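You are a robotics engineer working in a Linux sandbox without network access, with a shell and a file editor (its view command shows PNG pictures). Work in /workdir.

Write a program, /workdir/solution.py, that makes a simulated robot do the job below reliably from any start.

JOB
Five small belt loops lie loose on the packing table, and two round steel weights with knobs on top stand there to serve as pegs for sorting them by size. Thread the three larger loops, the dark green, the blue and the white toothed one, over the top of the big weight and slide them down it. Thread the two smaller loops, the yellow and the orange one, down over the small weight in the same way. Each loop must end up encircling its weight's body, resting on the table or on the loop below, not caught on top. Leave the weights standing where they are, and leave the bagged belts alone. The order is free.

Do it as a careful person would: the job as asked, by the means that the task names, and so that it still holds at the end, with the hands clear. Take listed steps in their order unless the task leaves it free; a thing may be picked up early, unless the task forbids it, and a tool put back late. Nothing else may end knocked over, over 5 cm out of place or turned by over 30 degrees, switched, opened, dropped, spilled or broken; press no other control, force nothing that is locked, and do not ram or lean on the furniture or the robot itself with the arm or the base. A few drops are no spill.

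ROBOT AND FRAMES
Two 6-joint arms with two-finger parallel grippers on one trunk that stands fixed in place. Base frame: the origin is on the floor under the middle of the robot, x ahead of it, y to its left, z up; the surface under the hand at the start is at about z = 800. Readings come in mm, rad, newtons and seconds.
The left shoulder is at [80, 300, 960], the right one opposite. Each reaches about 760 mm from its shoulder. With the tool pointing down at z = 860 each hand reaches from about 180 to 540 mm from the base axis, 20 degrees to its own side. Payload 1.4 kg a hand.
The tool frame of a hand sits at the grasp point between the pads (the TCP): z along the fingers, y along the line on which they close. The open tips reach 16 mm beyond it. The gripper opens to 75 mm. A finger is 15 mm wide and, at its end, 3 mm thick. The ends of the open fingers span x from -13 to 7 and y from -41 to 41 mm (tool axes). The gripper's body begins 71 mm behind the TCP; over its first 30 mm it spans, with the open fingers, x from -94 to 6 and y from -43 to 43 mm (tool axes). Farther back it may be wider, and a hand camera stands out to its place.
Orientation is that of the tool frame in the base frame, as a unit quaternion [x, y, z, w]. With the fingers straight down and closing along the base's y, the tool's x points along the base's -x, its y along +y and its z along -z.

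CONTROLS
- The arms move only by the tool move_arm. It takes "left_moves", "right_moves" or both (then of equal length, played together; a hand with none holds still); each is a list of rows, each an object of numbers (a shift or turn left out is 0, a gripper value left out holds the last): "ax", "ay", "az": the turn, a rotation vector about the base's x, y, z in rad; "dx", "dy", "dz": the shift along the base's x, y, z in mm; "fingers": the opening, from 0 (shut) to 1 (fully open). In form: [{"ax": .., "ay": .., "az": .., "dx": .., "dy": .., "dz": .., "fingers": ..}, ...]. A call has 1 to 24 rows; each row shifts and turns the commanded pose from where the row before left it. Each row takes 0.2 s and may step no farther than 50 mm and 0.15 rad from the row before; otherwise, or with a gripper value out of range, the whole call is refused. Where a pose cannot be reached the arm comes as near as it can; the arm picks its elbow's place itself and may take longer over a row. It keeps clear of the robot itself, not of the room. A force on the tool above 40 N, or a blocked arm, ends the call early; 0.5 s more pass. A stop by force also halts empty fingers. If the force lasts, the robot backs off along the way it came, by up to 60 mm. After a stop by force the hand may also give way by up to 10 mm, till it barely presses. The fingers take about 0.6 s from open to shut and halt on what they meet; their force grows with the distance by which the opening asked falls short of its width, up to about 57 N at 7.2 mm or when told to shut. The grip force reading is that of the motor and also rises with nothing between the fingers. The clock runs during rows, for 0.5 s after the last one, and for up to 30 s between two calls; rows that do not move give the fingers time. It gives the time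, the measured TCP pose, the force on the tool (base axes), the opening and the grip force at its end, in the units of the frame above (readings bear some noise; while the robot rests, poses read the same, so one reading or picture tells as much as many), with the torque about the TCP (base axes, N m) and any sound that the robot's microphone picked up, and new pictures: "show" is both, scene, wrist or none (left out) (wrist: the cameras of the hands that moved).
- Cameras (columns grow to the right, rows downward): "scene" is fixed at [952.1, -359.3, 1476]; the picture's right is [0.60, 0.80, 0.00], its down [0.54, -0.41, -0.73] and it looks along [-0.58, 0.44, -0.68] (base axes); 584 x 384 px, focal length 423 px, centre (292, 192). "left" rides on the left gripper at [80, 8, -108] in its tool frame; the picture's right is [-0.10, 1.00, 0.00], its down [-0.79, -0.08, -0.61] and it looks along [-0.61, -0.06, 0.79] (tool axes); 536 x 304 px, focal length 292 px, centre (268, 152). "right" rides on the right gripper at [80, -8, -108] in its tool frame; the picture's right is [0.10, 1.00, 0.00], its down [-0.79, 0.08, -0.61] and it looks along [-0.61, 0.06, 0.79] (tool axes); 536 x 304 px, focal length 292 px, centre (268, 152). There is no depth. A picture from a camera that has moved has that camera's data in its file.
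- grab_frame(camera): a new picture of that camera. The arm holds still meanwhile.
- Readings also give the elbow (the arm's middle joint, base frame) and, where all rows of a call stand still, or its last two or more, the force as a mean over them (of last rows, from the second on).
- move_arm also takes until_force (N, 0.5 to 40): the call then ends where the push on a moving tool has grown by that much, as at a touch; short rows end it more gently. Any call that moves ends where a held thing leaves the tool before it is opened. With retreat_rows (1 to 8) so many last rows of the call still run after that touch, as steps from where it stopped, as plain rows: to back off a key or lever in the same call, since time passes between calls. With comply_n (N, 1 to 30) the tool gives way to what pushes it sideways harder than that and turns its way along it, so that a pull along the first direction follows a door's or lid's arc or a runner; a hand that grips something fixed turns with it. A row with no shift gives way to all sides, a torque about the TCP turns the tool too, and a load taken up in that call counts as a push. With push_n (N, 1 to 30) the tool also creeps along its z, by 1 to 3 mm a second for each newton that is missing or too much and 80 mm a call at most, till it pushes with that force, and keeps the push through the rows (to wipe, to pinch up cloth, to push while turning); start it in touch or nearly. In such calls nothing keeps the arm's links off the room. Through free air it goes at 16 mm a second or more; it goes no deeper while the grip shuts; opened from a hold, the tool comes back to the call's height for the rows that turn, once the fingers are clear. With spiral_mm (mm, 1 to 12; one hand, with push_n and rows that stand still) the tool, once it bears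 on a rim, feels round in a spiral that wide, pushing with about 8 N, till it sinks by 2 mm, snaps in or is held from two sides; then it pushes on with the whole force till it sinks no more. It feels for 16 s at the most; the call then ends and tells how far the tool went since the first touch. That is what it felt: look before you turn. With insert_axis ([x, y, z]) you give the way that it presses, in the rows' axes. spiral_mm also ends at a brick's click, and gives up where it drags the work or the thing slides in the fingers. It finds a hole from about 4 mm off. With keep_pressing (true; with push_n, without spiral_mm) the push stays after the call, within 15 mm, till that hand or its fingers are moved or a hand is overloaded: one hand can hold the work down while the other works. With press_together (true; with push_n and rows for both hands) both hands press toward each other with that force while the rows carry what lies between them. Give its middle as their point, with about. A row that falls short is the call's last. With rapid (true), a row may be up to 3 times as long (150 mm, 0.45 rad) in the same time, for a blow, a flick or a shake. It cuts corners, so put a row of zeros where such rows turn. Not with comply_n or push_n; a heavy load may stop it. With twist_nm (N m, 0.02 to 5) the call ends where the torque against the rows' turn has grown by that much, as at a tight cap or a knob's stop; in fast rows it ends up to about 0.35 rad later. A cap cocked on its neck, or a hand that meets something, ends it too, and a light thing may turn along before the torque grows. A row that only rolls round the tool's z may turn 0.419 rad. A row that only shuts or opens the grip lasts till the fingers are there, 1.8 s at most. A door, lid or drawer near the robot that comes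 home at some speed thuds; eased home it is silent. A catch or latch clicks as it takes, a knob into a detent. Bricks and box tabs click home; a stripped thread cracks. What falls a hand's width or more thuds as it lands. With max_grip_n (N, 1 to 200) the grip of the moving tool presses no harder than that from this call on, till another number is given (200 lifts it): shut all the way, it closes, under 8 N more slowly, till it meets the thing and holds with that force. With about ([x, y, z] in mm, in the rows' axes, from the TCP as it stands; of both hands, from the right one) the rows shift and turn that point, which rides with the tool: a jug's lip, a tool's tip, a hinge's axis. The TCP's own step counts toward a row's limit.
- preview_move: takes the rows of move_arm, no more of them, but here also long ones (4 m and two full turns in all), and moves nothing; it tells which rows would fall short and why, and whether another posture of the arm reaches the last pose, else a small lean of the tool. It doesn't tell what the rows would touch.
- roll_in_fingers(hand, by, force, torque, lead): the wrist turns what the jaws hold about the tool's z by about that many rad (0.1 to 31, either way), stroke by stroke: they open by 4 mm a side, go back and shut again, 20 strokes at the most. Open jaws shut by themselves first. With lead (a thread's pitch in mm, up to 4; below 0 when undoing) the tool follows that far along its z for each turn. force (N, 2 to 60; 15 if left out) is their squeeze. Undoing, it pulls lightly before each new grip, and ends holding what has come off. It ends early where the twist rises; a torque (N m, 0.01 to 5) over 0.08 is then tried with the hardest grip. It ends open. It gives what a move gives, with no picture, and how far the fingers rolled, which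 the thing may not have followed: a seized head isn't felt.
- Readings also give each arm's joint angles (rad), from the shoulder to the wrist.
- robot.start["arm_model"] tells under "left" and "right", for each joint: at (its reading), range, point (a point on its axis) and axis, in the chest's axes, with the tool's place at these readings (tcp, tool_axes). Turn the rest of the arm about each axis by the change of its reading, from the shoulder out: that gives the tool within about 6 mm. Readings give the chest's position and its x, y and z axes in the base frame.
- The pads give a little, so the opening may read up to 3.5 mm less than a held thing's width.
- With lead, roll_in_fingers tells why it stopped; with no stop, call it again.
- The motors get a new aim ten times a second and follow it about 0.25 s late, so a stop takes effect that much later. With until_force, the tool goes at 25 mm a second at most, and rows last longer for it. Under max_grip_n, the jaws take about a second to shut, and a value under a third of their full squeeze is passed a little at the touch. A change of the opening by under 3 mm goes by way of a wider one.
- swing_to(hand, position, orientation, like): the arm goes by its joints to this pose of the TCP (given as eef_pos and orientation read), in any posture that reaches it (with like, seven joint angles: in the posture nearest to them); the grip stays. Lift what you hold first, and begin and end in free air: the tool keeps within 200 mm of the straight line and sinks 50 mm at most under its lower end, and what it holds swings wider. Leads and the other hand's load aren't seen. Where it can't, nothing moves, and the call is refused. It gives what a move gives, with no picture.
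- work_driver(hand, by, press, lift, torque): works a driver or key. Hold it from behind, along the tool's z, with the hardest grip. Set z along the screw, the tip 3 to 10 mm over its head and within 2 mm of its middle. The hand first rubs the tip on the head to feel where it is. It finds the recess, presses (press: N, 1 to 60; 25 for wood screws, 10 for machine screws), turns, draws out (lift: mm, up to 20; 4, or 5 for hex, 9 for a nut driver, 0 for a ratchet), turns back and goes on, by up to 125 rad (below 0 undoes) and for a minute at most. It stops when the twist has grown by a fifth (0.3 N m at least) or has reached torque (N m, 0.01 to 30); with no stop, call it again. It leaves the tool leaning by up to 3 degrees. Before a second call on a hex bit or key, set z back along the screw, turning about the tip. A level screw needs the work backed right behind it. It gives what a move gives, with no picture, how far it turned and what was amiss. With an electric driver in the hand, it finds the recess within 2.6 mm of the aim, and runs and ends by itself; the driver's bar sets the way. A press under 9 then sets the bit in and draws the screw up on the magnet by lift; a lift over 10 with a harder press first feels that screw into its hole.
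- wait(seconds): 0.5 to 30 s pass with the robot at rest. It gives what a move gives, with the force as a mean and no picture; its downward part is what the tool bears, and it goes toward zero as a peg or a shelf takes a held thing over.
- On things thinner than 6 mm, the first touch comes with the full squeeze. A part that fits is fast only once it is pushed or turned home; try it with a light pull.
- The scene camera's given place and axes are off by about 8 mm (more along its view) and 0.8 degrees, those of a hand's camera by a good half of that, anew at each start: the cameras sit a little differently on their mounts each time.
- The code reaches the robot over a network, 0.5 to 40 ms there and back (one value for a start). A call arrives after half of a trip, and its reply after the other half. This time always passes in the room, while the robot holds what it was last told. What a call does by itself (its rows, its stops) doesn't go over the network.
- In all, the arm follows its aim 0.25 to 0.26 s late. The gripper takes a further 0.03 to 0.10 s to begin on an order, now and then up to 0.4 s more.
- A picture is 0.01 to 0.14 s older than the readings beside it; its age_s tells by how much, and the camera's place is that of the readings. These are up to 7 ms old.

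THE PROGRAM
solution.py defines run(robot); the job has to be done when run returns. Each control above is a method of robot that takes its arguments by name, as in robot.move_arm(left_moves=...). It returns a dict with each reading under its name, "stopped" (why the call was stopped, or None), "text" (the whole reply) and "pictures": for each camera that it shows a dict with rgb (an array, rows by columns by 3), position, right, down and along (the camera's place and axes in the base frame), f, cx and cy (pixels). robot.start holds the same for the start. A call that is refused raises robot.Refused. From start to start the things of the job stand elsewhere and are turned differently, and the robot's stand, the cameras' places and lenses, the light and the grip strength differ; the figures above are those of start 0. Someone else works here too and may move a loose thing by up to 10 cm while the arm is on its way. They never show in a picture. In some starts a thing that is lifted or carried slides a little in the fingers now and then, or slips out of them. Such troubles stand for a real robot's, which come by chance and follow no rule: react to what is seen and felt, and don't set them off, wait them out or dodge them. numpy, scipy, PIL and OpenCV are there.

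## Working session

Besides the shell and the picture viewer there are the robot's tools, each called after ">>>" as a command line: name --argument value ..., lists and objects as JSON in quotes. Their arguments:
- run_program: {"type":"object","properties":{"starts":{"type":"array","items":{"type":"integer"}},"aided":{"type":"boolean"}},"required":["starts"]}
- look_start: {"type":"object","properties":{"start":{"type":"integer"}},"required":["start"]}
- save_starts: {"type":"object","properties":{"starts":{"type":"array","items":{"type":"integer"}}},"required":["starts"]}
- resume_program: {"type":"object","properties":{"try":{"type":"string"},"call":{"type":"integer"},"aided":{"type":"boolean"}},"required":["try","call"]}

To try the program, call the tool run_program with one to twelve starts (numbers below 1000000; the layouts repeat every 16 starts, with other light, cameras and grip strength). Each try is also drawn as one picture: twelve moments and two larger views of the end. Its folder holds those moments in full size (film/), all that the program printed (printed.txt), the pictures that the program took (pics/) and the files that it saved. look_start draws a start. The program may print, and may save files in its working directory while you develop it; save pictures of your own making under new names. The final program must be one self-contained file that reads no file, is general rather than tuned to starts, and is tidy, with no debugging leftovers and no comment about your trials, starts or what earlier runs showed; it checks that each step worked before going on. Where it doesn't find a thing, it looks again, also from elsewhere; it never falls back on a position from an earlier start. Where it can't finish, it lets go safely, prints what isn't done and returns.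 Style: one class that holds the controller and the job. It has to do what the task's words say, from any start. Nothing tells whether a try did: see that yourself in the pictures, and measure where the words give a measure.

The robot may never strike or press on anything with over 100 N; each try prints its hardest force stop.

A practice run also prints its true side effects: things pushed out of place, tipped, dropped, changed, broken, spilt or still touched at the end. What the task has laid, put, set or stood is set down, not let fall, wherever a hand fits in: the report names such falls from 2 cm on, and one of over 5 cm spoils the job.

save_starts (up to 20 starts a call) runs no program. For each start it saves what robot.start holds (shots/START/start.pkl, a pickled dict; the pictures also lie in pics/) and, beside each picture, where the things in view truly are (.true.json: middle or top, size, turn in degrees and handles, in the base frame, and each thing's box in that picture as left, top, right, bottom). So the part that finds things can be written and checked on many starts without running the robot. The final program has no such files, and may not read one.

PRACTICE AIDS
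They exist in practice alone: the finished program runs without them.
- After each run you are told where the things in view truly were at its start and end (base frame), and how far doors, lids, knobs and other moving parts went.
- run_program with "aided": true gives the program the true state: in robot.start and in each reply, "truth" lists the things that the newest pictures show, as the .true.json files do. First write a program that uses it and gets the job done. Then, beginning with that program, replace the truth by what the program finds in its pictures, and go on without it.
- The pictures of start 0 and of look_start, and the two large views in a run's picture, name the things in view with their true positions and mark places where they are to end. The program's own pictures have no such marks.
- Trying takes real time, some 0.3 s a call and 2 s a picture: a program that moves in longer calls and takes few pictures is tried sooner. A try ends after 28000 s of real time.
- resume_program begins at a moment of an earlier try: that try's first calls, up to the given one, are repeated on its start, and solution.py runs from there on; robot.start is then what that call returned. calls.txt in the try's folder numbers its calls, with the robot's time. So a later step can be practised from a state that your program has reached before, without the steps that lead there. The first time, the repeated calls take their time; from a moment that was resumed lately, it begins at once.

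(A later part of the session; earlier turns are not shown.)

```bash
cd /workdir; cat runs/022_start0/trace.txt | cut -c1-165 | sed -n '12,400p' | grep -v "sp 15.0$"
```

```text
  6  10.2 move r [ 406.3 -186.7  902. ] lean 0 hd 18 miss [ 1.4 -0.1 -0.4] rot 0.3 F [-7.9, -4.2, -2.4] op 74.9 
  7  11.0    match v2 blue 0.71 [ -3.4 -15.7  -2.8] [ 0.4  2.5 -0. ] n 115 sp 26.2
  7  11.0    fix [-1.2 16.4  1.7] [-0.4 -2.5  0. ]
  7  11.0 CHOOSE blue None left lean 30 nu 60 excess 20
  8  13.8 move r [ 300. -380.  950.] lean 0 hd -17 miss [-0.2  0.8  1.2] rot 0.1 F [0.0, 0.8, -2.2] op 74.9 
  9  18.1 move l [ 386.3 -125.   903.5] lean 24 hd -52 miss [ 0.5  2.4 -1.2] rot 0.5 F [-6.4, 7.4, -1.9] op 74.9 
 10  18.9    match v3 blue 0.68 [ -0.7 -39.7  11.2] [-5.2 -0.8  0. ] n 110 sp 31.5
 10  18.9    fix [ 2.  30.8 -2.7] [5.2 0.8 0. ]
 11  21.2 move l [ 445.7 -139.   903.4] lean 30 hd -30 miss [1.1 0.3 3.1] rot 2.3 F [1.0, -1.5, 0.8] op 26.4 
 12  22.9 move l [ 445.7 -139.   846.9] lean 30 hd -30 miss [-0.5 -1.2  0.4] rot 0.2 F [0.7, -1.3, 2.3] op 26.4 
 13  23.7    TRUTH blue [429.0, -193.0, 808.0] -> [522.0, -158.0, 808.0] tilt 0
 13  23.7    match v4 blue 0.05 [20.8  7.9  2.9] [ 0.1 -0.3 -0. ] n 92 sp 7.3
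 13  23.7 SETBACK the blue loop is not under the hand
 14  25.6 move l [ 446.2 -137.7  903.4] lean 30 hd -30 miss [ 0.6 -1.4  1.1] rot 2.2 F [0.2, -0.2, -2.1] op 26.4 
 15  30.0 move l [300. 380. 950.] lean 0 hd 17 miss [-0.8 -1.4  1.3] rot 0.1 F [-2.7, -2.2, -0.5] op 26.4 
 16  32.3 move r [ 406.3 -186.7  902. ] lean 0 hd 18 miss [0.6 0.9 0.8] rot 0.3 F [-5.7, -1.9, -0.7] op 74.9 
 17  33.1    match v5 blue 0.58 [93.2 38.9 -2.8] [-0.4 -1.6  0. ] n 117 sp 19.1
 17  33.1    fix [-26.  -12.    7.5] [-0.1 -0.9 -0. ]
 17  33.1 CHOOSE blue None right lean 40 nu 70 excess 32
 18  36.1 move r [ 472.  -129.6  902.8] lean 40 hd 20 miss [ 0.7 -0.6  0. ] rot 0.3 F [4.2, 0.9, 0.0] op 25.9 
 19  37.8 move r [ 472.  -129.6  846.3] lean 40 hd 20 miss [0.4 1.  2.5] rot 0.3 F [1.3, -0.3, 1.5] op 25.9 
 20  38.5    match v6 blue 0.74 [ 8.3 -6.8  0.4] [-1.1  1.  -0. ] n 105 sp 9.6
 20  38.5    fix [-35.1  -6.    7.4] [ 1.  -1.9 -0. ]
 21  40.1 move r [ 472.  -129.6  846.3] lean 40 hd 20 miss [-0.2 -2.8  0.6] rot 0.2 F [-4.5, -1.2, 0.1] op 25.9 
 22  41.1 move r [ 472.  -129.6  846.3] lean 40 hd 20 miss [0.2 0.8 1.6] rot 0.2 F [4.5, 1.7, -1.7] op 25.9 
 23  43.2 move r [ 472.  -129.6  806.8] lean 40 hd 20 miss [ -0.9  -1.3 -10.4] rot 0.3 F [-2.6, -2.3, 7.4] op 25.9 T
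 24  44.4 move r [ 472.  -129.6  824.7] lean 40 hd 20 miss [1.8 0.4 2.2] rot 0.8 F [-1.4, -0.6, -2.9] op 25.9 T
 25  45.3 move r [ 472.  -129.6  824.7] lean 40 hd 20 miss [-0.9 -0.3 -0.6] rot 0.2 F [3.0, 2.3, -0.7] op 25.9 
 26  46.4 grip 0.0 -> 1.2
 27  48.7 move r [ 472.9 -129.4  910.6] lean 40 hd 20 miss [1.9 0.5 0.2] rot 0.1 F [0.4, 0.5, -2.1] op 1.2 
 28  50.3 move r [479.9 -29.6 910.3] lean 40 hd 38 miss [-2.7  2.   0.2] rot 0.6 F [-6.1, -3.0, -1.6] op 1.2 
 29  51.0    match v7 blue 0.79 [-6.9  0.1  1. ] [-0.3  0.1 -0. ] n 91 sp 4.0
 29  51.0    match v7 big 0.77 [-32.4 -22.6   1.3] [ 0.  -0.2  0. ] n 215 sp 12.5
 29  51.0    rel seen [  12.9 -104.4   60.4] true [   9. -105.   60.] tilt 0.3 0 fix [-23.4   5.3   6.2] [ 1.  -1.7 -0. ]
 29  51.0 DESCENT blue [ 0.  0. 74.] [-3.   1.  48.1] [-9.  5. 10.]
 30  53.6 move r [480.2  82.8 909.4] lean 40 hd 40 miss [ 0.7 -0.7 -0.2] rot 0.3 F [-5.5, -4.7, -1.3] op 1.2 
 31  54.8 move r [480.2  82.8 897.4] lean 40 hd 40 miss [ 1.7 -0.5  1.2] rot 0.3 F [-5.9, -6.5, -0.4] op 1.2 
 32  55.5    match v8 blue 0.74 [0.  0.1 0.1] [-0.  -0.1 -0. ] n 90 sp 4.0
 32  55.5    match v8 big 0.72 [ 4.4 -2.2  1. ] [-0.4  0.  -0. ] n 85 sp 5.1
 32  55.5    rel seen [-5.8  1.9 46.4] true [-6.  2. 47.] tilt 0.4 0 fix [-27.8   6.9   5.4] [ 1.3 -1.7 -0. ]
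 33  57.0 move r [480.2  82.8 897.4] lean 40 hd 40 miss [ 1.6 -1.3  0.7] rot 0.3 F [-6.1, -3.5, -0.7] op 1.2 
 34  57.9 move r [480.2  82.8 897.4] lean 40 hd 40 miss [ 0.9 -2.4 -0.4] rot 0.3 F [2.9, 2.4, 0.3] op 1.2 
 35  58.9 move r [480.2  82.8 897.4] lean 40 hd 40 miss [ 0.7 -2.  -1.2] rot 0.1 F [-5.9, -4.6, -0.3] op 1.2 
 36  59.8 move r [480.2  82.8 897.4] lean 40 hd 40 miss [-0.1 -2.3 -2.5] rot 0.1 F [-3.2, -1.6, -0.7] op 1.2 
 37  60.8 move r [480.2  82.8 897.4] lean 40 hd 40 miss [-0.6 -1.5 -2.4] rot 0.2 F [0.9, 2.4, -0.1] op 1.2 
 38  61.5    match v9 blue 0.78 [ 0.1 -0.2  0.1] [ 0.1  0.1 -0. ] n 90 sp 4.0
 38  61.5    match v9 big 0.67 [ 1.9 -2.1  0.7] [ 0.1 -0.1  0. ] n 73 sp 4.0
 38  61.5    rel seen [-1.   3.5 50.6] true [-2.  3. 51.] tilt 0.0 0 fix [-29.5   9.2   4.7] [ 1.2 -1.6 -0. ]
 39  63.4 move r [480.1  83.  897.2] lean 40 hd 40 miss [-0.5  0.4  2.1] rot 0.3 F [4.7, 4.0, -0.2] op 1.2 
 40  65.1 move r [477.1  84.  871.3] lean 40 hd 40 miss [0.9 0.3 0.8] rot 0.2 F [0.2, -0.1, 1.7] op 1.2 
 41  65.8    match v10 blue 0.71 [-0.1  0.1  0.3] [-0.2  0.1 -0. ] n 79 sp 4.0
 41  65.8    match v10 big 0.72 [-2.8  2.6  0. ] [-0.  -0.2 -0. ] n 105 sp 2.6
 41  65.8    rel seen [-1.  -1.7 22.1] true [-3. -2. 23.] tilt 0.4 0 fix [-26.5   6.6   4.8] [ 1.2 -1.4 -0. ]
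 42  67.6 move r [477.2  83.8 871.1] lean 40 hd 40 miss [-0.8  1.   1.8] rot 0.3 F [4.1, 2.8, -0.4] op 1.2 
 43  69.9 move r [471.2  87.8 833. ] lean 40 hd 40 miss [-3.   1.7 -3.2] rot 0.6 F [1.1, 0.4, 1.9] op 1.2 T
 44  70.6    match v11 blue 0.62 [-0.1 -0.1  0.1] [-0.1 -0.1 -0. ] n 59 sp 4.0
 44  70.6    match v11 big 0.61 [ 0.5  0.4 -0.7] [-0.2  0.1 -0. ] n 88 sp 2.6
 44  70.6    rel seen [ -6.6   2.7 -11.2] true [ -7.   2. -11.] tilt 0.8 1 fix [-27.1   6.1   5.5] [ 1.4 -1.5 -0. ]
 45  72.4 grip 6.2 -> 6.7
 46  74.3 move r [472.1  84.9 902.8] lean 41 hd 40 miss [0.7 1.6 3.9] rot 0.2 F [-0.9, -0.6, -2.4] op 6.7 
 47  75.9 move r [452.9  11.  903.5] lean 24 hd 38 miss [ 0.4  1.5 -2.2] rot 0.3 F [-6.7, -4.3, -2.8] op 74.9 
 48  76.6    TRUTH blue [521.0, 53.0, 822.0] -> [522.0, 54.0, 808.0] tilt 0
 48  76.6    match v12 big 0.80 [-3.3 -1.5  2.1] [0.6 0.4 0. ] n 233 sp 11.8
 48  76.6    fix [-24.5   8.7   3.5] [ 0.8 -1.9 -0. ]
 48  76.6    match v12 blue 0.73 [ 1.6  0.8 -1.9] [-0.5  1.3 -0. ] n 83 sp 4.0
 49  79.8 move r [408.6 -49.4 902.6] lean 6 hd 36 miss [-1.8  0.6 -1.6] rot 0.5 F [-2.4, -1.2, -0.3] op 74.9 
 50  80.6    match v13 white 0.70 [-21.  -12.5   1.6] [ 0.4  0.2 -0. ] n 143 sp 11.7
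 50  80.6    fix [-15.6  18.6   1.9] [ 0.5 -2.1 -0. ]
 50  80.6 CHOOSE white None left lean 12 nu 40 excess -18
 51  85.4 move r [ 300. -380.  950.] lean 0 hd -17 miss [ 2.1  0.8 -1.2] rot 0.5 F [-5.3, 2.8, -3.2] op 74.9 
 52  89.0 move l [399.5  -9.1 902.6] lean 6 hd -42 miss [ 0.5  3.2 -2.7] rot 0.8 F [-6.0, 6.8, -2.4] op 74.9 
 53  89.7    match v14 white 0.73 [12.5  8.3  2.8] [ 1.3 -0.4 -0. ] n 140 sp 29.1
 53  89.7    fix [-9.8 24.8 -5.6] [ 3.9  1.1 -0. ]
 54  91.6 move l [391.  -59.  903.1] lean 12 hd -50 miss [ 1.6  0.5 -1.9] rot 0.4 F [-8.7, 8.7, -2.8] op 26.4 
 55  93.3 move l [391.  -59.  847.1] lean 12 hd -50 miss [ 1.8 -2.5  3.9] rot 0.7 F [1.3, -1.2, 1.6] op 26.4 
 56  94.0    match v15 white 0.63 [ 0.6 -0.9  0.9] [ 0.1  0.2 -0. ] n 117 sp 5.8
 56  94.0    fix [-10.5  25.7  -6.7] [ 3.9  1.  -0. ]
 57  95.2 move l [391.  -59.  847.1] lean 12 hd -50 miss [-1.   0.1 -2.8] rot 0.2 F [-10.0, 9.7, -1.6] op 26.4 
 58  97.5 move l [391.  -59.  807.1] lean 12 hd -50 miss [ 1.4 -1.3 -9.3] rot 0.2 F [5.6, -5.6, 6.7] op 26.4 T
 59  98.7 move l [391.  -59.  824.4] lean 12 hd -50 miss [-0.9 -0.1  1.5] rot 0.5 F [-3.5, 4.1, -0.1] op 26.4 T
 60  99.8 grip 0.0 -> 2.4
 61 102.1 move l [392.5 -59.2 911.1] lean 12 hd -50 miss [-1.4  1.1 -6.1] rot 1.5 F [0.7, -1.6, -0.5] op 2.4 
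 62 104.3 move l [494.2 123.5 911.1] lean 12 hd -28 miss [-0.6 -1.   2.2] rot 0.2 F [-8.1, 3.4, -2.8] op 2.4 
 63 105.0    match v16 white 0.44 [  7.7 -16.    2.4] [ 0.7 -2.1  0. ] n 78 sp 4.0
 63 105.0    match v16 white 0.64 [  8.9 -16.2   2.5] [ 0.7  0.6 -0. ] n 76 sp 8.0
 63 105.0    match v16 big 0.77 [ 5.2  7.9 -2.1] [ 0.7 -0.8  0. ] n 152 sp 14.8
 63 105.0    rel seen [ 7.1 77.3 62.4] true [ 6. 79. 63.] tilt 1.6 2 fix [-14.2  19.2  -4.9] [ 3.2  1.7 -0.1]
 63 105.0 DESCENT white [ 0.  0. 74.] [-3.  -2.  48.1] [-7.  -6.  26.5]
 64 108.3 move l [478.1  54.3 908.4] lean 13 hd -50 miss [-1.1  0.3  1.9] rot 0.2 F [-9.9, 4.9, -2.9] op 2.4 
 65 109.5 move l [478.1  54.3 896.4] lean 13 hd -50 miss [ 1.5 -1.7  1.2] rot 0.5 F [7.1, -4.0, 0.8] op 2.4 
 66 110.2    match v17 white 0.53 [ 1.3 -0.6 -1.2] [ 0.2 -0.9 -0. ] n 74 sp 4.0
 66 110.2    match v17 big 0.74 [-2.  -3.6  1.6] [0.2 0.3 0. ] n 119 sp 5.8
 66 110.2    rel seen [ 1.2  5.1 44.6] true [ 0.  6. 46.] tilt 0.8 1 fix [-12.7  23.1  -6.7] [ 3.   1.5 -0. ]
 67 111.8 move l [477.2  55.  898.3] lean 13 hd -50 miss [-2.2 -0.8 -1.2] rot 0.2 F [-7.5, 4.9, -1.5] op 2.4 
 68 112.8 move l [477.2  55.  898.3] lean 13 hd -50 miss [-1.   0.1  1.1] rot 0.3 F [7.4, -3.2, 0.4] op 2.4 
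 69 113.5    match v18 white 0.58 [-0.1  0.2  0.3] [-0.8 -0.   0. ] n 76 sp 4.0
 69 113.5    match v18 big 0.80 [-0.3 -0.2 -0. ] [-0.   0.1 -0. ] n 149 sp 4.0
 69 113.5    rel seen [ 1.   0.4 48.2] true [ 0.  1. 49.] tilt 0.9 1 fix [-12.5  23.2  -6.7] [ 3.   1.4 -0. ]
 70 116.1 move l [474.3  52.5 872. ] lean 12 hd -50 miss [ 1.2 -2.3  3.4] rot 0.2 F [7.1, -3.6, 0.3] op 2.4 
 71 116.9    match v19 white 0.60 [-0.5  0.2  1.1] [0.5 0.9 0. ] n 71 sp 4.0
 71 116.9    match v19 big 0.73 [-0.  -0.6 -0.2] [-0.1 -0.1 -0. ] n 131 sp 2.6
 71 116.9    rel seen [-4.7  0.9 20.8] true [-5.  1. 21.] tilt 1.3 2 fix [-12.4  23.7  -6.5] [ 3.1  1.5 -0. ]
 72 118.4 move l [474.5  52.5 870.5] lean 13 hd -50 miss [ 0.1 -1.5  0.8] rot 0.3 F [6.3, -3.3, -0.4] op 2.4 
 73 120.1 move l [470.5  48.5 848.9] lean 13 hd -50 miss [-2.  -1.  -0.7] rot 0.3 F [6.5, -2.7, 0.4] op 2.4 T
 74 120.8    match v20 white 0.54 [-0.1  0.2 -0.6] [ 0.7  0.3 -0. ] n 61 sp 4.0
 74 120.8    match v20 big 0.73 [-0.4 -0.6  0.2] [ 0.  -0.2  0. ] n 104 sp 2.6
 74 120.8    rel seen [-4.6 -4.1  1.6] true [-5. -4.  2.] tilt 0.9 0 fix [-11.8  24.3  -6.5] [ 3.   1.7 -0.1]
 75 122.7 grip 7.4 -> 6.7
 76 124.4 move l [472.9  49.9 903.3] lean 13 hd -50 miss [-0.1 -0.3  1.1] rot 0.3 F [0.6, -0.9, -0.6] op 6.7 
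 77 126.2 move l [473.3  83.6 903.1] lean 12 hd -28 miss [ 1.5 -0.8 -0.1] rot 0.2 F [1.4, -1.1, 0.2] op 74.9 
 78 126.9    TRUTH white [523.0, 47.0, 835.0] -> [524.0, 48.0, 824.0] tilt 0
 78 126.9    match v21 big 0.78 [ 2.9  4.  -0.2] [ 0.1  0.  -0. ] n 216 sp 11.5
 78 126.9    fix [-14.8  20.4  -6.4] [ 3.   1.6 -0.1]
 78 126.9    match v21 white 0.52 [ 1.   0.6 -0.4] [-0.9  1.3  0. ] n 105 sp 4.0
 78 126.9    match v21 blue 0.68 [ 8.1  6.8 -0.7] [ 0.6 -0.3 -0. ] n 62 sp 4.0
 79 131.6 move l [300. 380. 950.] lean 0 hd 17 miss [ 0.1 -4.8 -2.4] rot 0.7 F [-0.8, 0.0, -0.9] op 74.9 
 80 134.7 move r [ 544.5 -153.1  903.5] lean 24 hd 17 miss [1.1 0.1 0.9] rot 0.2 F [-8.2, -2.6, -1.7] op 74.9 
 81 135.4    match v22 green 0.85 [-10.6   5.2  -5.8] [-0.  -2.   3.5] n 116 sp 24.0
 81 135.4    fix [-1.2 13.3  9.6] [ 0.5 -0.2 -0. ]
 81 135.4 CHOOSE green None right lean 30 nu 30 excess 13
 82 137.9 move r [ 587.8 -167.4  903.4] lean 30 hd -8 miss [-5.4 -0.7 -0.3] rot 0.4 F [-4.2, -1.9, -0.3] op 25.9 
 83 139.8 move r [ 587.8 -167.4  843.9] lean 30 hd -8 miss [ 0.5 -0.7 -0.6] rot 0.2 F [-1.8, -1.3, 1.9] op 25.9 
 84 140.6    match v23 green 0.83 [ 1.  -3.8  1.6] [-0.1  1.3 -0.3] n 101 sp 6.7
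 84 140.6    fix [-3.3 17.   7.3] [ 0.6 -1.5 -0. ]
 85 142.0 move r [ 587.6 -167.2  843.9] lean 30 hd -8 miss [ 1.1 -1.4  0.9] rot 0.3 F [-6.1, -1.5, -1.0] op 25.9 
 86 143.9 move r [ 587.6 -167.2  807.4] lean 30 hd -8 miss [ -1.2  -0.1 -12.1] rot 0.3 F [-0.4, 0.6, 6.7] op 25.9 T
 87 144.9 move r [ 587.6 -167.2  824. ] lean 30 hd -8 miss [-0.9  1.8 -0.9] rot 0.4 F [4.6, 2.4, -2.1] op 25.9 T
 88 146.0 grip 0.0 -> 1.4
 89 148.2 move r [ 589.2 -168.5  908.1] lean 30 hd -8 miss [ 0.3 -1.1  1.8] rot 0.3 F [-0.5, -0.1, -3.2] op 1.4 
 90 150.9 move r [424.1  47.8 908. ] lean 30 hd 39 miss [-1.2  0.8 -0.7] rot 0.3 F [-4.2, -3.5, -0.6] op 1.4 
 91 151.6    match v24 green 0.82 [ 5.6 -3.   0.5] [ 2.4 -2.9 -5.2] n 71 sp 4.0
 91 151.6    match v24 big 0.72 [12.1  1.6  2.6] [-0.8  0.3  0. ] n 199 sp 17.9
 91 151.6    rel seen [-105.4   18.6   57.4] true [-107.   21.   59.] tilt 4.3 4 fix [-15.9  14.    4. ] [ 1.4 -1.8 -0. ]
 91 151.6 DESCENT green [ 0.  0. 72.] [ 0.   0.  52.1] [ 0.   0.  44.1]
 92 154.8 move r [504.3  27.2 908.7] lean 26 hd 15 miss [-3.4 -0.6 -5.3] rot 2.2 F [4.2, 3.4, 3.4] op 1.4 
 93 156.0 move r [504.3  27.2 894.7] lean 26 hd 15 miss [ 1.  -1.8  3.5] rot 0.7 F [0.3, -0.7, 0.2] op 1.4 
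 94 156.8    match v25 green 0.81 [ 0.4 -0.1  0.1] [ 0.2 -0.2 -0. ] n 71 sp 4.0
 94 156.8    match v25 big 0.74 [-1.8 -3.3  1.1] [ 0.1  0.7 -0. ] n 126 sp 6.5
 94 156.8    rel seen [-0.2  5.1 40.7] true [-2.  4. 42.] tilt 0.4 1 fix [-15.3  17.4   2.8] [ 1.3 -2.5 -0. ]
 95 158.7 move r [504.   27.4 894.7] lean 26 hd 15 miss [-0.2 -1.4  6.1] rot 0.4 F [6.7, 5.7, 0.3] op 1.4 
 96 159.7 move r [504.   27.4 894.7] lean 26 hd 15 miss [ 0.1 -1.3  5.6] rot 0.2 F [5.9, 3.3, 0.4] op 1.4 
 97 160.6 move r [504.   27.4 894.7] lean 26 hd 15 miss [1.6 1.3 4.6] rot 0.0 F [2.8, 3.1, -0.6] op 1.4 
 98 161.6 move r [504.   27.4 894.7] lean 26 hd 15 miss [0.7 0.9 4.4] rot 0.3 F [-1.8, -0.6, -0.4] op 1.4 
 99 162.6 move r [504.   27.4 894.7] lean 26 hd 15 miss [-0.5 -1.2 -2. ] rot 0.9 F [-4.3, -2.5, -1.1] op 1.4 
100 163.5 move r [504.   27.4 894.7] lean 26 hd 15 miss [ 0.1  1.1 -4. ] rot 0.5 F [-6.1, -2.6, -2.1] op 1.4 
101 164.5 move r [504.   27.4 894.7] lean 26 hd 15 miss [1.6 1.2 2. ] rot 0.3 F [-2.2, -1.6, -1.2] op 1.4 
102 165.4 move r [504.   27.4 894.7] lean 26 hd 15 miss [-0.3 -0.5 -3.1] rot 0.8 F [-9.5, -6.4, -2.0] op 1.4 
103 166.2    match v26 green 0.80 [-0.5 -0.   0. ] [-0.2  0.2 -0.2] n 71 sp 4.0
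103 166.2    match v26 big 0.75 [ 0.5 -0.9  0.5] [ 0.2 -0.  -0. ] n 151 sp 4.0
103 166.2    rel seen [-0.6  2.  48.6] true [-3.  1. 50.] tilt 0.5 0 fix [-15.7  18.6   2.4] [ 1.1 -2.5  0. ]
104 167.8 move r [504.5  27.3 894.5] lean 26 hd 15 miss [0.3 2.3 3.8] rot 0.3 F [1.5, 1.8, 1.2] op 1.4 
105 168.8 move r [504.5  27.3 894.5] lean 26 hd 15 miss [-0.1  0.9  0.7] rot 0.0 F [-0.1, -0.4, 0.0] op 1.4 
106 170.3 move r [504.5  27.3 874.6] lean 26 hd 15 miss [-0.6 -0.1 -3.8] rot 0.3 F [4.0, 2.4, -0.2] op 1.4 
107 171.1    match v27 green 0.68 [-0.3 -0.3  0.3] [ 0.2  1.  -0.2] n 67 sp 4.0
107 171.1    match v27 big 0.73 [-0.3 -0.1 -0.3] [-0.1 -0.  -0. ] n 107 sp 2.5
107 171.1    rel seen [ 0.7 -0.2 29.8] true [-1. -1. 31.] tilt 0.7 1 fix [-15.4  18.6   2.6] [ 1.2 -2.5  0. ]
108 172.9 move r [504.6  27.6 874.2] lean 27 hd 16 miss [1.3 2.  2.4] rot 0.7 F [5.2, 4.1, 0.0] op 1.4 
109 173.9 move r [504.6  27.6 874.2] lean 27 hd 16 miss [-2.  -0.3 -5.6] rot 0.6 F [-5.8, -3.8, -1.1] op 1.4 
110 174.8 move r [504.6  27.6 874.2] lean 27 hd 16 miss [-1.1  0.3  0. ] rot 0.3 F [1.9, 1.6, 0.6] op 1.4 
111 175.8 move r [504.6  27.6 874.2] lean 27 hd 16 miss [-0.3  0.4 -0.1] rot 0.1 F [-5.4, -4.7, -1.3] op 1.4 
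112 177.2 move r [504.6  27.6 862.2] lean 27 hd 16 miss [-0.7  0.6 -2.6] rot 0.4 F [7.2, 3.6, 1.4] op 1.4 T
113 177.9    match v28 green 0.62 [-0.6  0.   0.4] [0.4 0.3 0.3] n 54 sp 4.0
113 177.9    match v28 big 0.75 [-0.7  1.3 -0.4] [ 0.  -0.1 -0. ] n 88 sp 2.5
113 177.9    rel seen [ 1.  -1.8 17. ] true [ 0. -2. 18.] tilt 0.6 1 fix [-14.6  17.4   3.1] [ 1.2 -2.4 -0. ]
114 180.5 grip 6.4 -> 6.7
115 182.0 move r [506.7  25.1 903.4] lean 27 hd 16 miss [1.2 0.7 3.2] rot 0.1 F [-2.5, -2.0, -1.7] op 6.7 
116 183.8 move r [460.5  19.3 903.5] lean 24 hd 39 miss [-1.5 -0.7 -0.1] rot 0.5 F [6.3, 4.2, 0.5] op 74.9 
117 184.5    match v29 big 0.75 [1.1 3.8 0.6] [ 0.6 -0.1  0. ] n 162 sp 11.6
117 184.5    fix [-15.6  14.7   3.1] [ 0.6 -2.3  0. ]
117 184.5    match v29 green 0.61 [-0.9 -0.5 -0.2] [-0.2  1.2 -0.2] n 85 sp 4.0
117 184.5    match v29 white 0.60 [0.  0.3 0.6] [ 0.8 -1.1 -0. ] n 94 sp 4.0
117 184.5    match v29 blue 0.60 [0.1 1.6 0.7] [-0.3 -0.9 -0. ] n 42 sp 4.0
118 190.1 move r [ 300. -380.  950.] lean 0 hd -17 miss [-0.3  0.4  0.5] rot 0.2 F [-4.6, 1.2, -1.6] op 74.9 
119 192.4 move l [470.4 229.8 902. ] lean 0 hd -10 miss [0.4 1.  4.6] rot 0.1 F [-6.9, 0.9, -1.3] op 74.9 
120 193.2    match v30 orange 0.78 [-8.6 -4.2 -6.6] [ 0.8 -1.   0. ] n 118 sp 21.2
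120 193.2    fix [-4.3 26.1  0.3] [ 2.1  2.7 -0.1]
120 193.2 CHOOSE orange None left lean 18 nu 80 excess -2
121 195.2 move l [494.9 251.9 903.4] lean 18 hd -10 miss [-1.   1.2  0.3] rot 0.2 F [4.9, -1.1, 1.1] op 26.2 
122 197.2 move l [494.9 251.9 839. ] lean 18 hd -10 miss [-1.5 -0.  -0.6] rot 0.2 F [2.2, -0.7, 1.2] op 26.2 
123 197.9    match v31 orange 0.86 [2.1 1.1 3.9] [0.3 0.1 0. ] n 98 sp 6.2
123 197.9    fix [-6.5 25.2 -3.7] [ 1.9  2.6 -0.1]
124 199.8 move l [494.9 251.9 807.4] lean 18 hd -10 miss [-1.4 -0.8 -8.4] rot 0.2 F [2.1, 0.1, 7.3] op 26.2 T
125 200.8 move l [494.9 251.9 815.4] lean 18 hd -10 miss [-1.1  1.3 -1.5] rot 0.3 F [2.5, -0.4, -1.1] op 26.2 T
126 201.9 grip 0.0 -> 5.3
127 204.2 move l [496.  250.5 903.4] lean 18 hd -10 miss [ 0.3 -0.1  3. ] rot 0.5 F [0.2, -0.1, -3.5] op 5.3 
128 206.0 move l [511.  109.2 903.4] lean 18 hd -18 miss [ 0.9  0.7 -0.4] rot 0.3 F [-6.6, 3.2, -1.4] op 5.3 
129 206.7    match v32 orange 0.77 [ 4.4 -3.5  1.5] [-0.8  1.  -0. ] n 62 sp 4.0
129 206.7    match v32 small 0.69 [ 8.2  3.5 -1. ] [-0.8  0.4 -0. ] n 247 sp 12.4
129 206.7    rel seen [-79.2 -59.9  72.4] true [-78. -60.  71.] tilt 0.6 0 fix [-15.5  20.2  -3.7] [ 2.7  2.2 -0.1]
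129 206.7 DESCENT orange [ 0.   0.  46.6] [-1.   2.  29.8] [-1.  4. 16.]
130 209.4 move l [566.7 160.3 904.2] lean 19 hd 10 miss [1.7 2.2 2.1] rot 2.1 F [-7.5, 1.4, -1.8] op 5.3 
131 210.9 move l [566.7 160.3 862.5] lean 19 hd 10 miss [3.7 0.9 7.1] rot 1.1 F [-6.8, 2.8, -1.2] op 5.3 
132 211.7    match v33 orange 0.79 [ 0.6 -0.3 -0.1] [ 0.1 -0.5 -0. ] n 61 sp 4.0
132 211.7    match v33 small 0.64 [ 4.6  4.5 -0.2] [1.  0.1 0. ] n 115 sp 6.7
132 211.7    rel seen [-7.9 -4.9 23.8] true [-7. -5. 23.] tilt 0.7 1 fix [-20.1  16.6  -3.9] [ 1.7  2.1 -0.1]
133 213.6 move l [566.2 160.6 862.6] lean 18 hd 10 miss [ 0.7  2.5 -1.1] rot 0.6 F [-11.2, 3.4, -1.6] op 5.3 
134 214.5 move l [566.2 160.6 862.6] lean 18 hd 10 miss [-0.6  2.  -1.9] rot 0.7 F [-7.5, 3.1, -1.8] op 5.3 
135 215.5 move l [566.2 160.6 862.6] lean 18 hd 10 miss [-0.2 -1.  -0.8] rot 0.4 F [-2.4, -0.5, -2.0] op 5.3 
136 216.2    match v34 orange 0.79 [ 0.4 -0.1 -0.1] [-0.5  0.  -0. ] n 61 sp 4.0
136 216.2    match v34 small 0.64 [2.2 0.3 0.8] [ 0.3  0.1 -0. ] n 162 sp 4.0
136 216.2    rel seen [-1.4  0.9 31.2] true [ 0.  1. 31.] tilt 1.1 0 fix [-22.4  16.6  -4.9] [ 1.4  1.9 -0.1]
137 218.1 move l [565.8 160.6 862.9] lean 18 hd 10 miss [-2.   0.6 -3.2] rot 1.7 F [-4.2, 1.1, 0.2] op 5.0 
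138 219.2 move l [565.8 160.6 862.9] lean 18 hd 10 miss [ 3.  -0.9 11.6] rot 0.3 F [7.8, -2.4, 0.0] op 5.0 
139 220.4 move l [565.8 160.6 862.9] lean 18 hd 10 miss [-1.1 -0.2 -4.7] rot 1.7 F [-4.8, 3.9, -1.9] op 5.0 
140 221.7 move l [565.8 160.6 862.9] lean 18 hd 10 miss [ 2.  -1.2  3.9] rot 0.4 F [-7.0, 2.4, -1.3] op 5.0 
141 222.6 move l [565.8 160.6 862.9] lean 18 hd 10 miss [ 0.6 -0.1 -5.4] rot 1.4 F [-5.1, 2.6, -1.1] op 5.0 
142 223.8 move l [565.8 160.6 862.9] lean 18 hd 10 miss [1.9 0.  5.6] rot 0.5 F [5.6, -0.5, 1.3] op 5.0 
143 224.7 move l [565.8 160.6 862.9] lean 18 hd 10 miss [ 0.6 -1.6 -3.4] rot 1.2 F [-4.4, 1.4, -2.4] op 5.0 
144 226.5 move l [564.8 162.6 846.1] lean 18 hd 10 miss [ 1.1 -0.7  3.1] rot 0.2 F [4.3, -2.3, 0.0] op 5.0 
145 227.2    match v35 orange 0.76 [-0.7  0.3  0.1] [0.  0.1 0. ] n 59 sp 4.0
145 227.2    match v35 small 0.71 [-2.1 -0.7  0.1] [ 0.1 -0.1  0. ] n 130 sp 2.6
145 227.2    rel seen [-0.6  3.7 11.1] true [ 0.  4. 11.] tilt 0.5 1 fix [-20.2  17.3  -4.9] [ 1.4  2.1 -0.1]
146 229.3 move l [565.5 164.4 832.2] lean 19 hd 10 miss [ 1.1 -0.3  4.4] rot 0.7 F [-0.5, -0.5, -2.4] op 5.0 T
147 230.1    match v36 orange 0.78 [-0.6  0.2  0.6] [ 0.3  0.1 -0. ] n 51 sp 4.0
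147 230.1    match v36 small 0.48 [-1.1  0.2  0.8] [-0.2 -0.   0. ] n 74 sp 2.5
147 230.1    rel seen [-1.7  4.3 -4.3] true [-1.  4. -4.] tilt 1.0 1 fix [-19.1  17.1  -5.7] [ 1.6  2.1 -0.1]
148 231.8 grip 10.0 -> 10.1
149 233.7 move l [566.7 165.9 904.7] lean 19 hd 10 miss [ 2.  -1.   4.2] rot 3.0 F [11.4, -3.5, 2.1] op 10.1 
150 235.7 move l [524.7 152.1 903.4] lean 18 hd -18 miss [-1.9  0.5  2.3] rot 0.6 F [6.4, -1.7, 0.3] op 74.9 
151 236.4    TRUTH small [592.0, 124.0, 819.0] -> [593.0, 122.0, 819.0] tilt 0
151 236.4    TRUTH orange [591.0, 128.0, 815.0] -> [592.0, 124.0, 804.0] tilt 0
151 236.4    match v37 small 0.71 [-2.9 -7.3 -0.8] [-0.2  0.4 -0. ] n 233 sp 12.1
151 236.4    fix [-16.8  24.   -5.1] [ 1.8  1.8 -0.1]
151 236.4    match v37 orange 0.75 [ 0.8 -2.   0.3] [-0.2 -0.2 -0. ] n 86 sp 4.0
152 239.7 move l [379.2  90.7 902. ] lean 0 hd -33 miss [-0.4  1.9  1.3] rot 0.3 F [5.4, -3.3, 0.9] op 74.9 
153 240.4    match v38 yellow 0.83 [-5.4  0.6 -2.2] [-1.2  0.2 -0. ] n 121 sp 13.7
153 240.4    fix [-11.7  21.3  -2.8] [ 2.9  1.6 -0.1]
153 240.4 CHOOSE yellow None left lean 24 nu 60 excess -1
154 243.0 move l [409.4 105.1 903.5] lean 24 hd -30 miss [-1.1  0.8 -1.7] rot 0.1 F [2.9, -2.6, 0.9] op 26.4 
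155 244.9 move l [409.4 105.1 843.3] lean 24 hd -30 miss [-1.  -0.6 -2.3] rot 0.2 F [-0.6, 0.2, 1.2] op 26.4 
156 245.7    match v39 yellow 0.71 [2.8 0.8 3.1] [-0.1 -0.2  0. ] n 103 sp 6.7
156 245.7    fix [-14.4  20.4  -5.9] [ 3.   1.8 -0.1]
157 247.9 move l [409.4 105.1 807.5] lean 24 hd -30 miss [-1.2 -0.2 -8.4] rot 0.3 F [0.0, 0.3, 7.6] op 26.4 T
158 248.8 move l [409.4 105.1 819.7] lean 24 hd -30 miss [-0.7  0.6  0.5] rot 0.4 F [0.1, 0.1, -1.5] op 26.4 T
159 249.9 grip 0.0 -> 1.2
160 252.3 move l [411.  103.6 907.3] lean 24 hd -30 miss [-2.3  0.2 -0.8] rot 0.2 F [-0.7, -1.0, -2.0] op 1.2 
161 253.6 move l [500.4 112.5 907.3] lean 24 hd -18 miss [-0.3 -0.  -3. ] rot 0.3 F [-5.9, 2.9, -0.8] op 1.2 
162 254.3    match v40 yellow 0.72 [ 0.  -0.4  2.2] [-0.3  0.1 -0. ] n 74 sp 4.0
162 254.3    match v40 small 0.71 [0.8 0.5 1.2] [0.5 0.5 0. ] n 250 sp 12.0
162 254.3    rel seen [-85.3 -50.8  76.4] true [-86. -50.  78.] tilt 1.2 1 fix [-16.2  20.9  -7.7] [ 2.5  1.3 -0.1]
162 254.3 DESCENT yellow [ 0.   0.  46.6] [-1.   2.  29.8] [-2.   5.   9.6]
163 256.6 move l [575.5 163.7 905.2] lean 24 hd -0 miss [ 1.9 -1.1  1.4] rot 0.3 F [-15.3, 5.3, -4.3] op 1.2 
164 258.1 move l [575.5 163.7 865.8] lean 24 hd -0 miss [ 3.7 -2.8 12.3] rot 1.4 F [-1.3, -0.2, -0.3] op 1.2 
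165 258.8    match v41 yellow 0.74 [-0.3  0.2  0.3] [ 0.1 -0.2  0. ] n 73 sp 4.0
165 258.8    match v41 small 0.75 [ 2.2  0.2 -2.1] [ 0.5 -0.3 -0. ] n 163 sp 6.0
165 258.8    rel seen [-6.3  2.3 23.3] true [-6.  2. 23.] tilt 1.3 2 fix [-18.   21.2  -5.8] [ 2.   1.6 -0.1]
166 260.6 move l [575.9 163.5 865.4] lean 24 hd -0 miss [-1.5 -0.7 -4.3] rot 0.6 F [-0.7, -0.1, 0.6] op 1.2 
167 261.6 move l [575.9 163.5 865.4] lean 24 hd -0 miss [ 0.9 -0.6 -1.9] rot 0.1 F [-0.7, 0.4, 0.9] op 1.2 
168 262.3    match v42 yellow 0.76 [ 0.9 -0.6 -0.5] [-0.1 -0.1 -0. ] n 74 sp 4.0
168 262.3    match v42 small 0.67 [-0.5 -0.5 -0.4] [-0. -0. -0.] n 141 sp 4.0
168 262.3    rel seen [ 0.4  0.5 34.8] true [ 0.  0. 35.] tilt 0.1 1 fix [-17.5  21.6  -5.5] [ 2.   1.7 -0.1]
169 264.5 move l [574.1 166.  849.2] lean 24 hd -0 miss [ 0.4 -0.8 -0.8] rot 0.2 F [7.2, -2.3, 0.2] op 1.2 
170 265.2    match v43 yellow 0.72 [-0.5  0.  -0.3] [-0.1  0.6  0. ] n 70 sp 4.0
170 265.2    match v43 small 0.69 [1.3 0.8 0.2] [ 0.1  0.  -0. ] n 164 sp 2.5
170 265.2    rel seen [-3.2  2.1 16.5] true [-3.  2. 16.] tilt 0.7 1 fix [-18.8  20.9  -5.7] [ 1.9  1.6 -0.1]
171 266.8 move l [574.3 166.  849.5] lean 24 hd -0 miss [ 0.2 -0.2  0.2] rot 0.2 F [7.4, -1.7, 0.0] op 1.2 
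172 268.6 move l [573.3 169.  829.3] lean 24 hd -0 miss [ 0.4  1.6 -0.4] rot 0.1 F [0.7, -0.5, 1.3] op 1.2 T
173 269.3    match v44 yellow 0.72 [-0.6  0.5  1.2] [ 0.5 -0.   0. ] n 62 sp 4.0
173 269.3    match v44 small 0.60 [-1.5  1.3  0.1] [ 0.1  0.  -0. ] n 112 sp 2.5
173 269.3    rel seen [-1.5  2.5 -2.4] true [-2.  2. -2.] tilt 0.4 1 fix [-17.3  19.6  -5.9] [ 1.8  1.6 -0.1]
174 271.4 grip 6.2 -> 6.7
175 273.6 move l [575.1 166.8 903.6] lean 24 hd -0 miss [-0.6 -0.8 -0.4] rot 0.2 F [-9.2, 2.7, -2.8] op 6.7 
176 275.1 move l [524.7 152.1 903.4] lean 18 hd -18 miss [ 0.8 -1.7 -0.3] rot 0.3 F [2.9, -0.8, -0.9] op 74.9 
177 275.9    TRUTH yellow [591.0, 124.0, 817.0] -> [591.0, 124.0, 814.0] tilt 0
177 275.9    TRUTH small [593.0, 122.0, 819.0] -> [593.0, 120.0, 819.0] tilt 0
177 275.9    match v45 small 0.70 [-2.5 -5.3  1.3] [-0.1 -0.  -0. ] n 222 sp 11.7
177 275.9    fix [-14.7  24.7  -7. ] [ 1.9  1.6 -0.1]
177 275.9    match v45 yellow 0.72 [ 1.7  0.7 -2.8] [ 0.4  1.8 -0. ] n 86 sp 4.0
177 275.9    match v45 orange 0.32 [ 1.6  0.9 10.7] [-1.1  1.2  0. ] n 63 sp 4.0
177 275.9 SETBACK the orange loop does not lie round the small weight
178 280.3 move l [300. 380. 950.] lean 0 hd 17 miss [-1.1  0.6 -1.6] rot 0.8 F [0.1, 0.6, 0.1] op 74.9 
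178 280.3 end real 688 leads {'left': [[3.0, 15.0, -3.0, 11.0, 3.0, 6.0], [-2.0, -12.0, -20.0, 1.0, -3.0, -4.0]], 'right': [[4.0, 6.0, 10.0, 2.0, 5.0, 7.0], [-3.0, -
```

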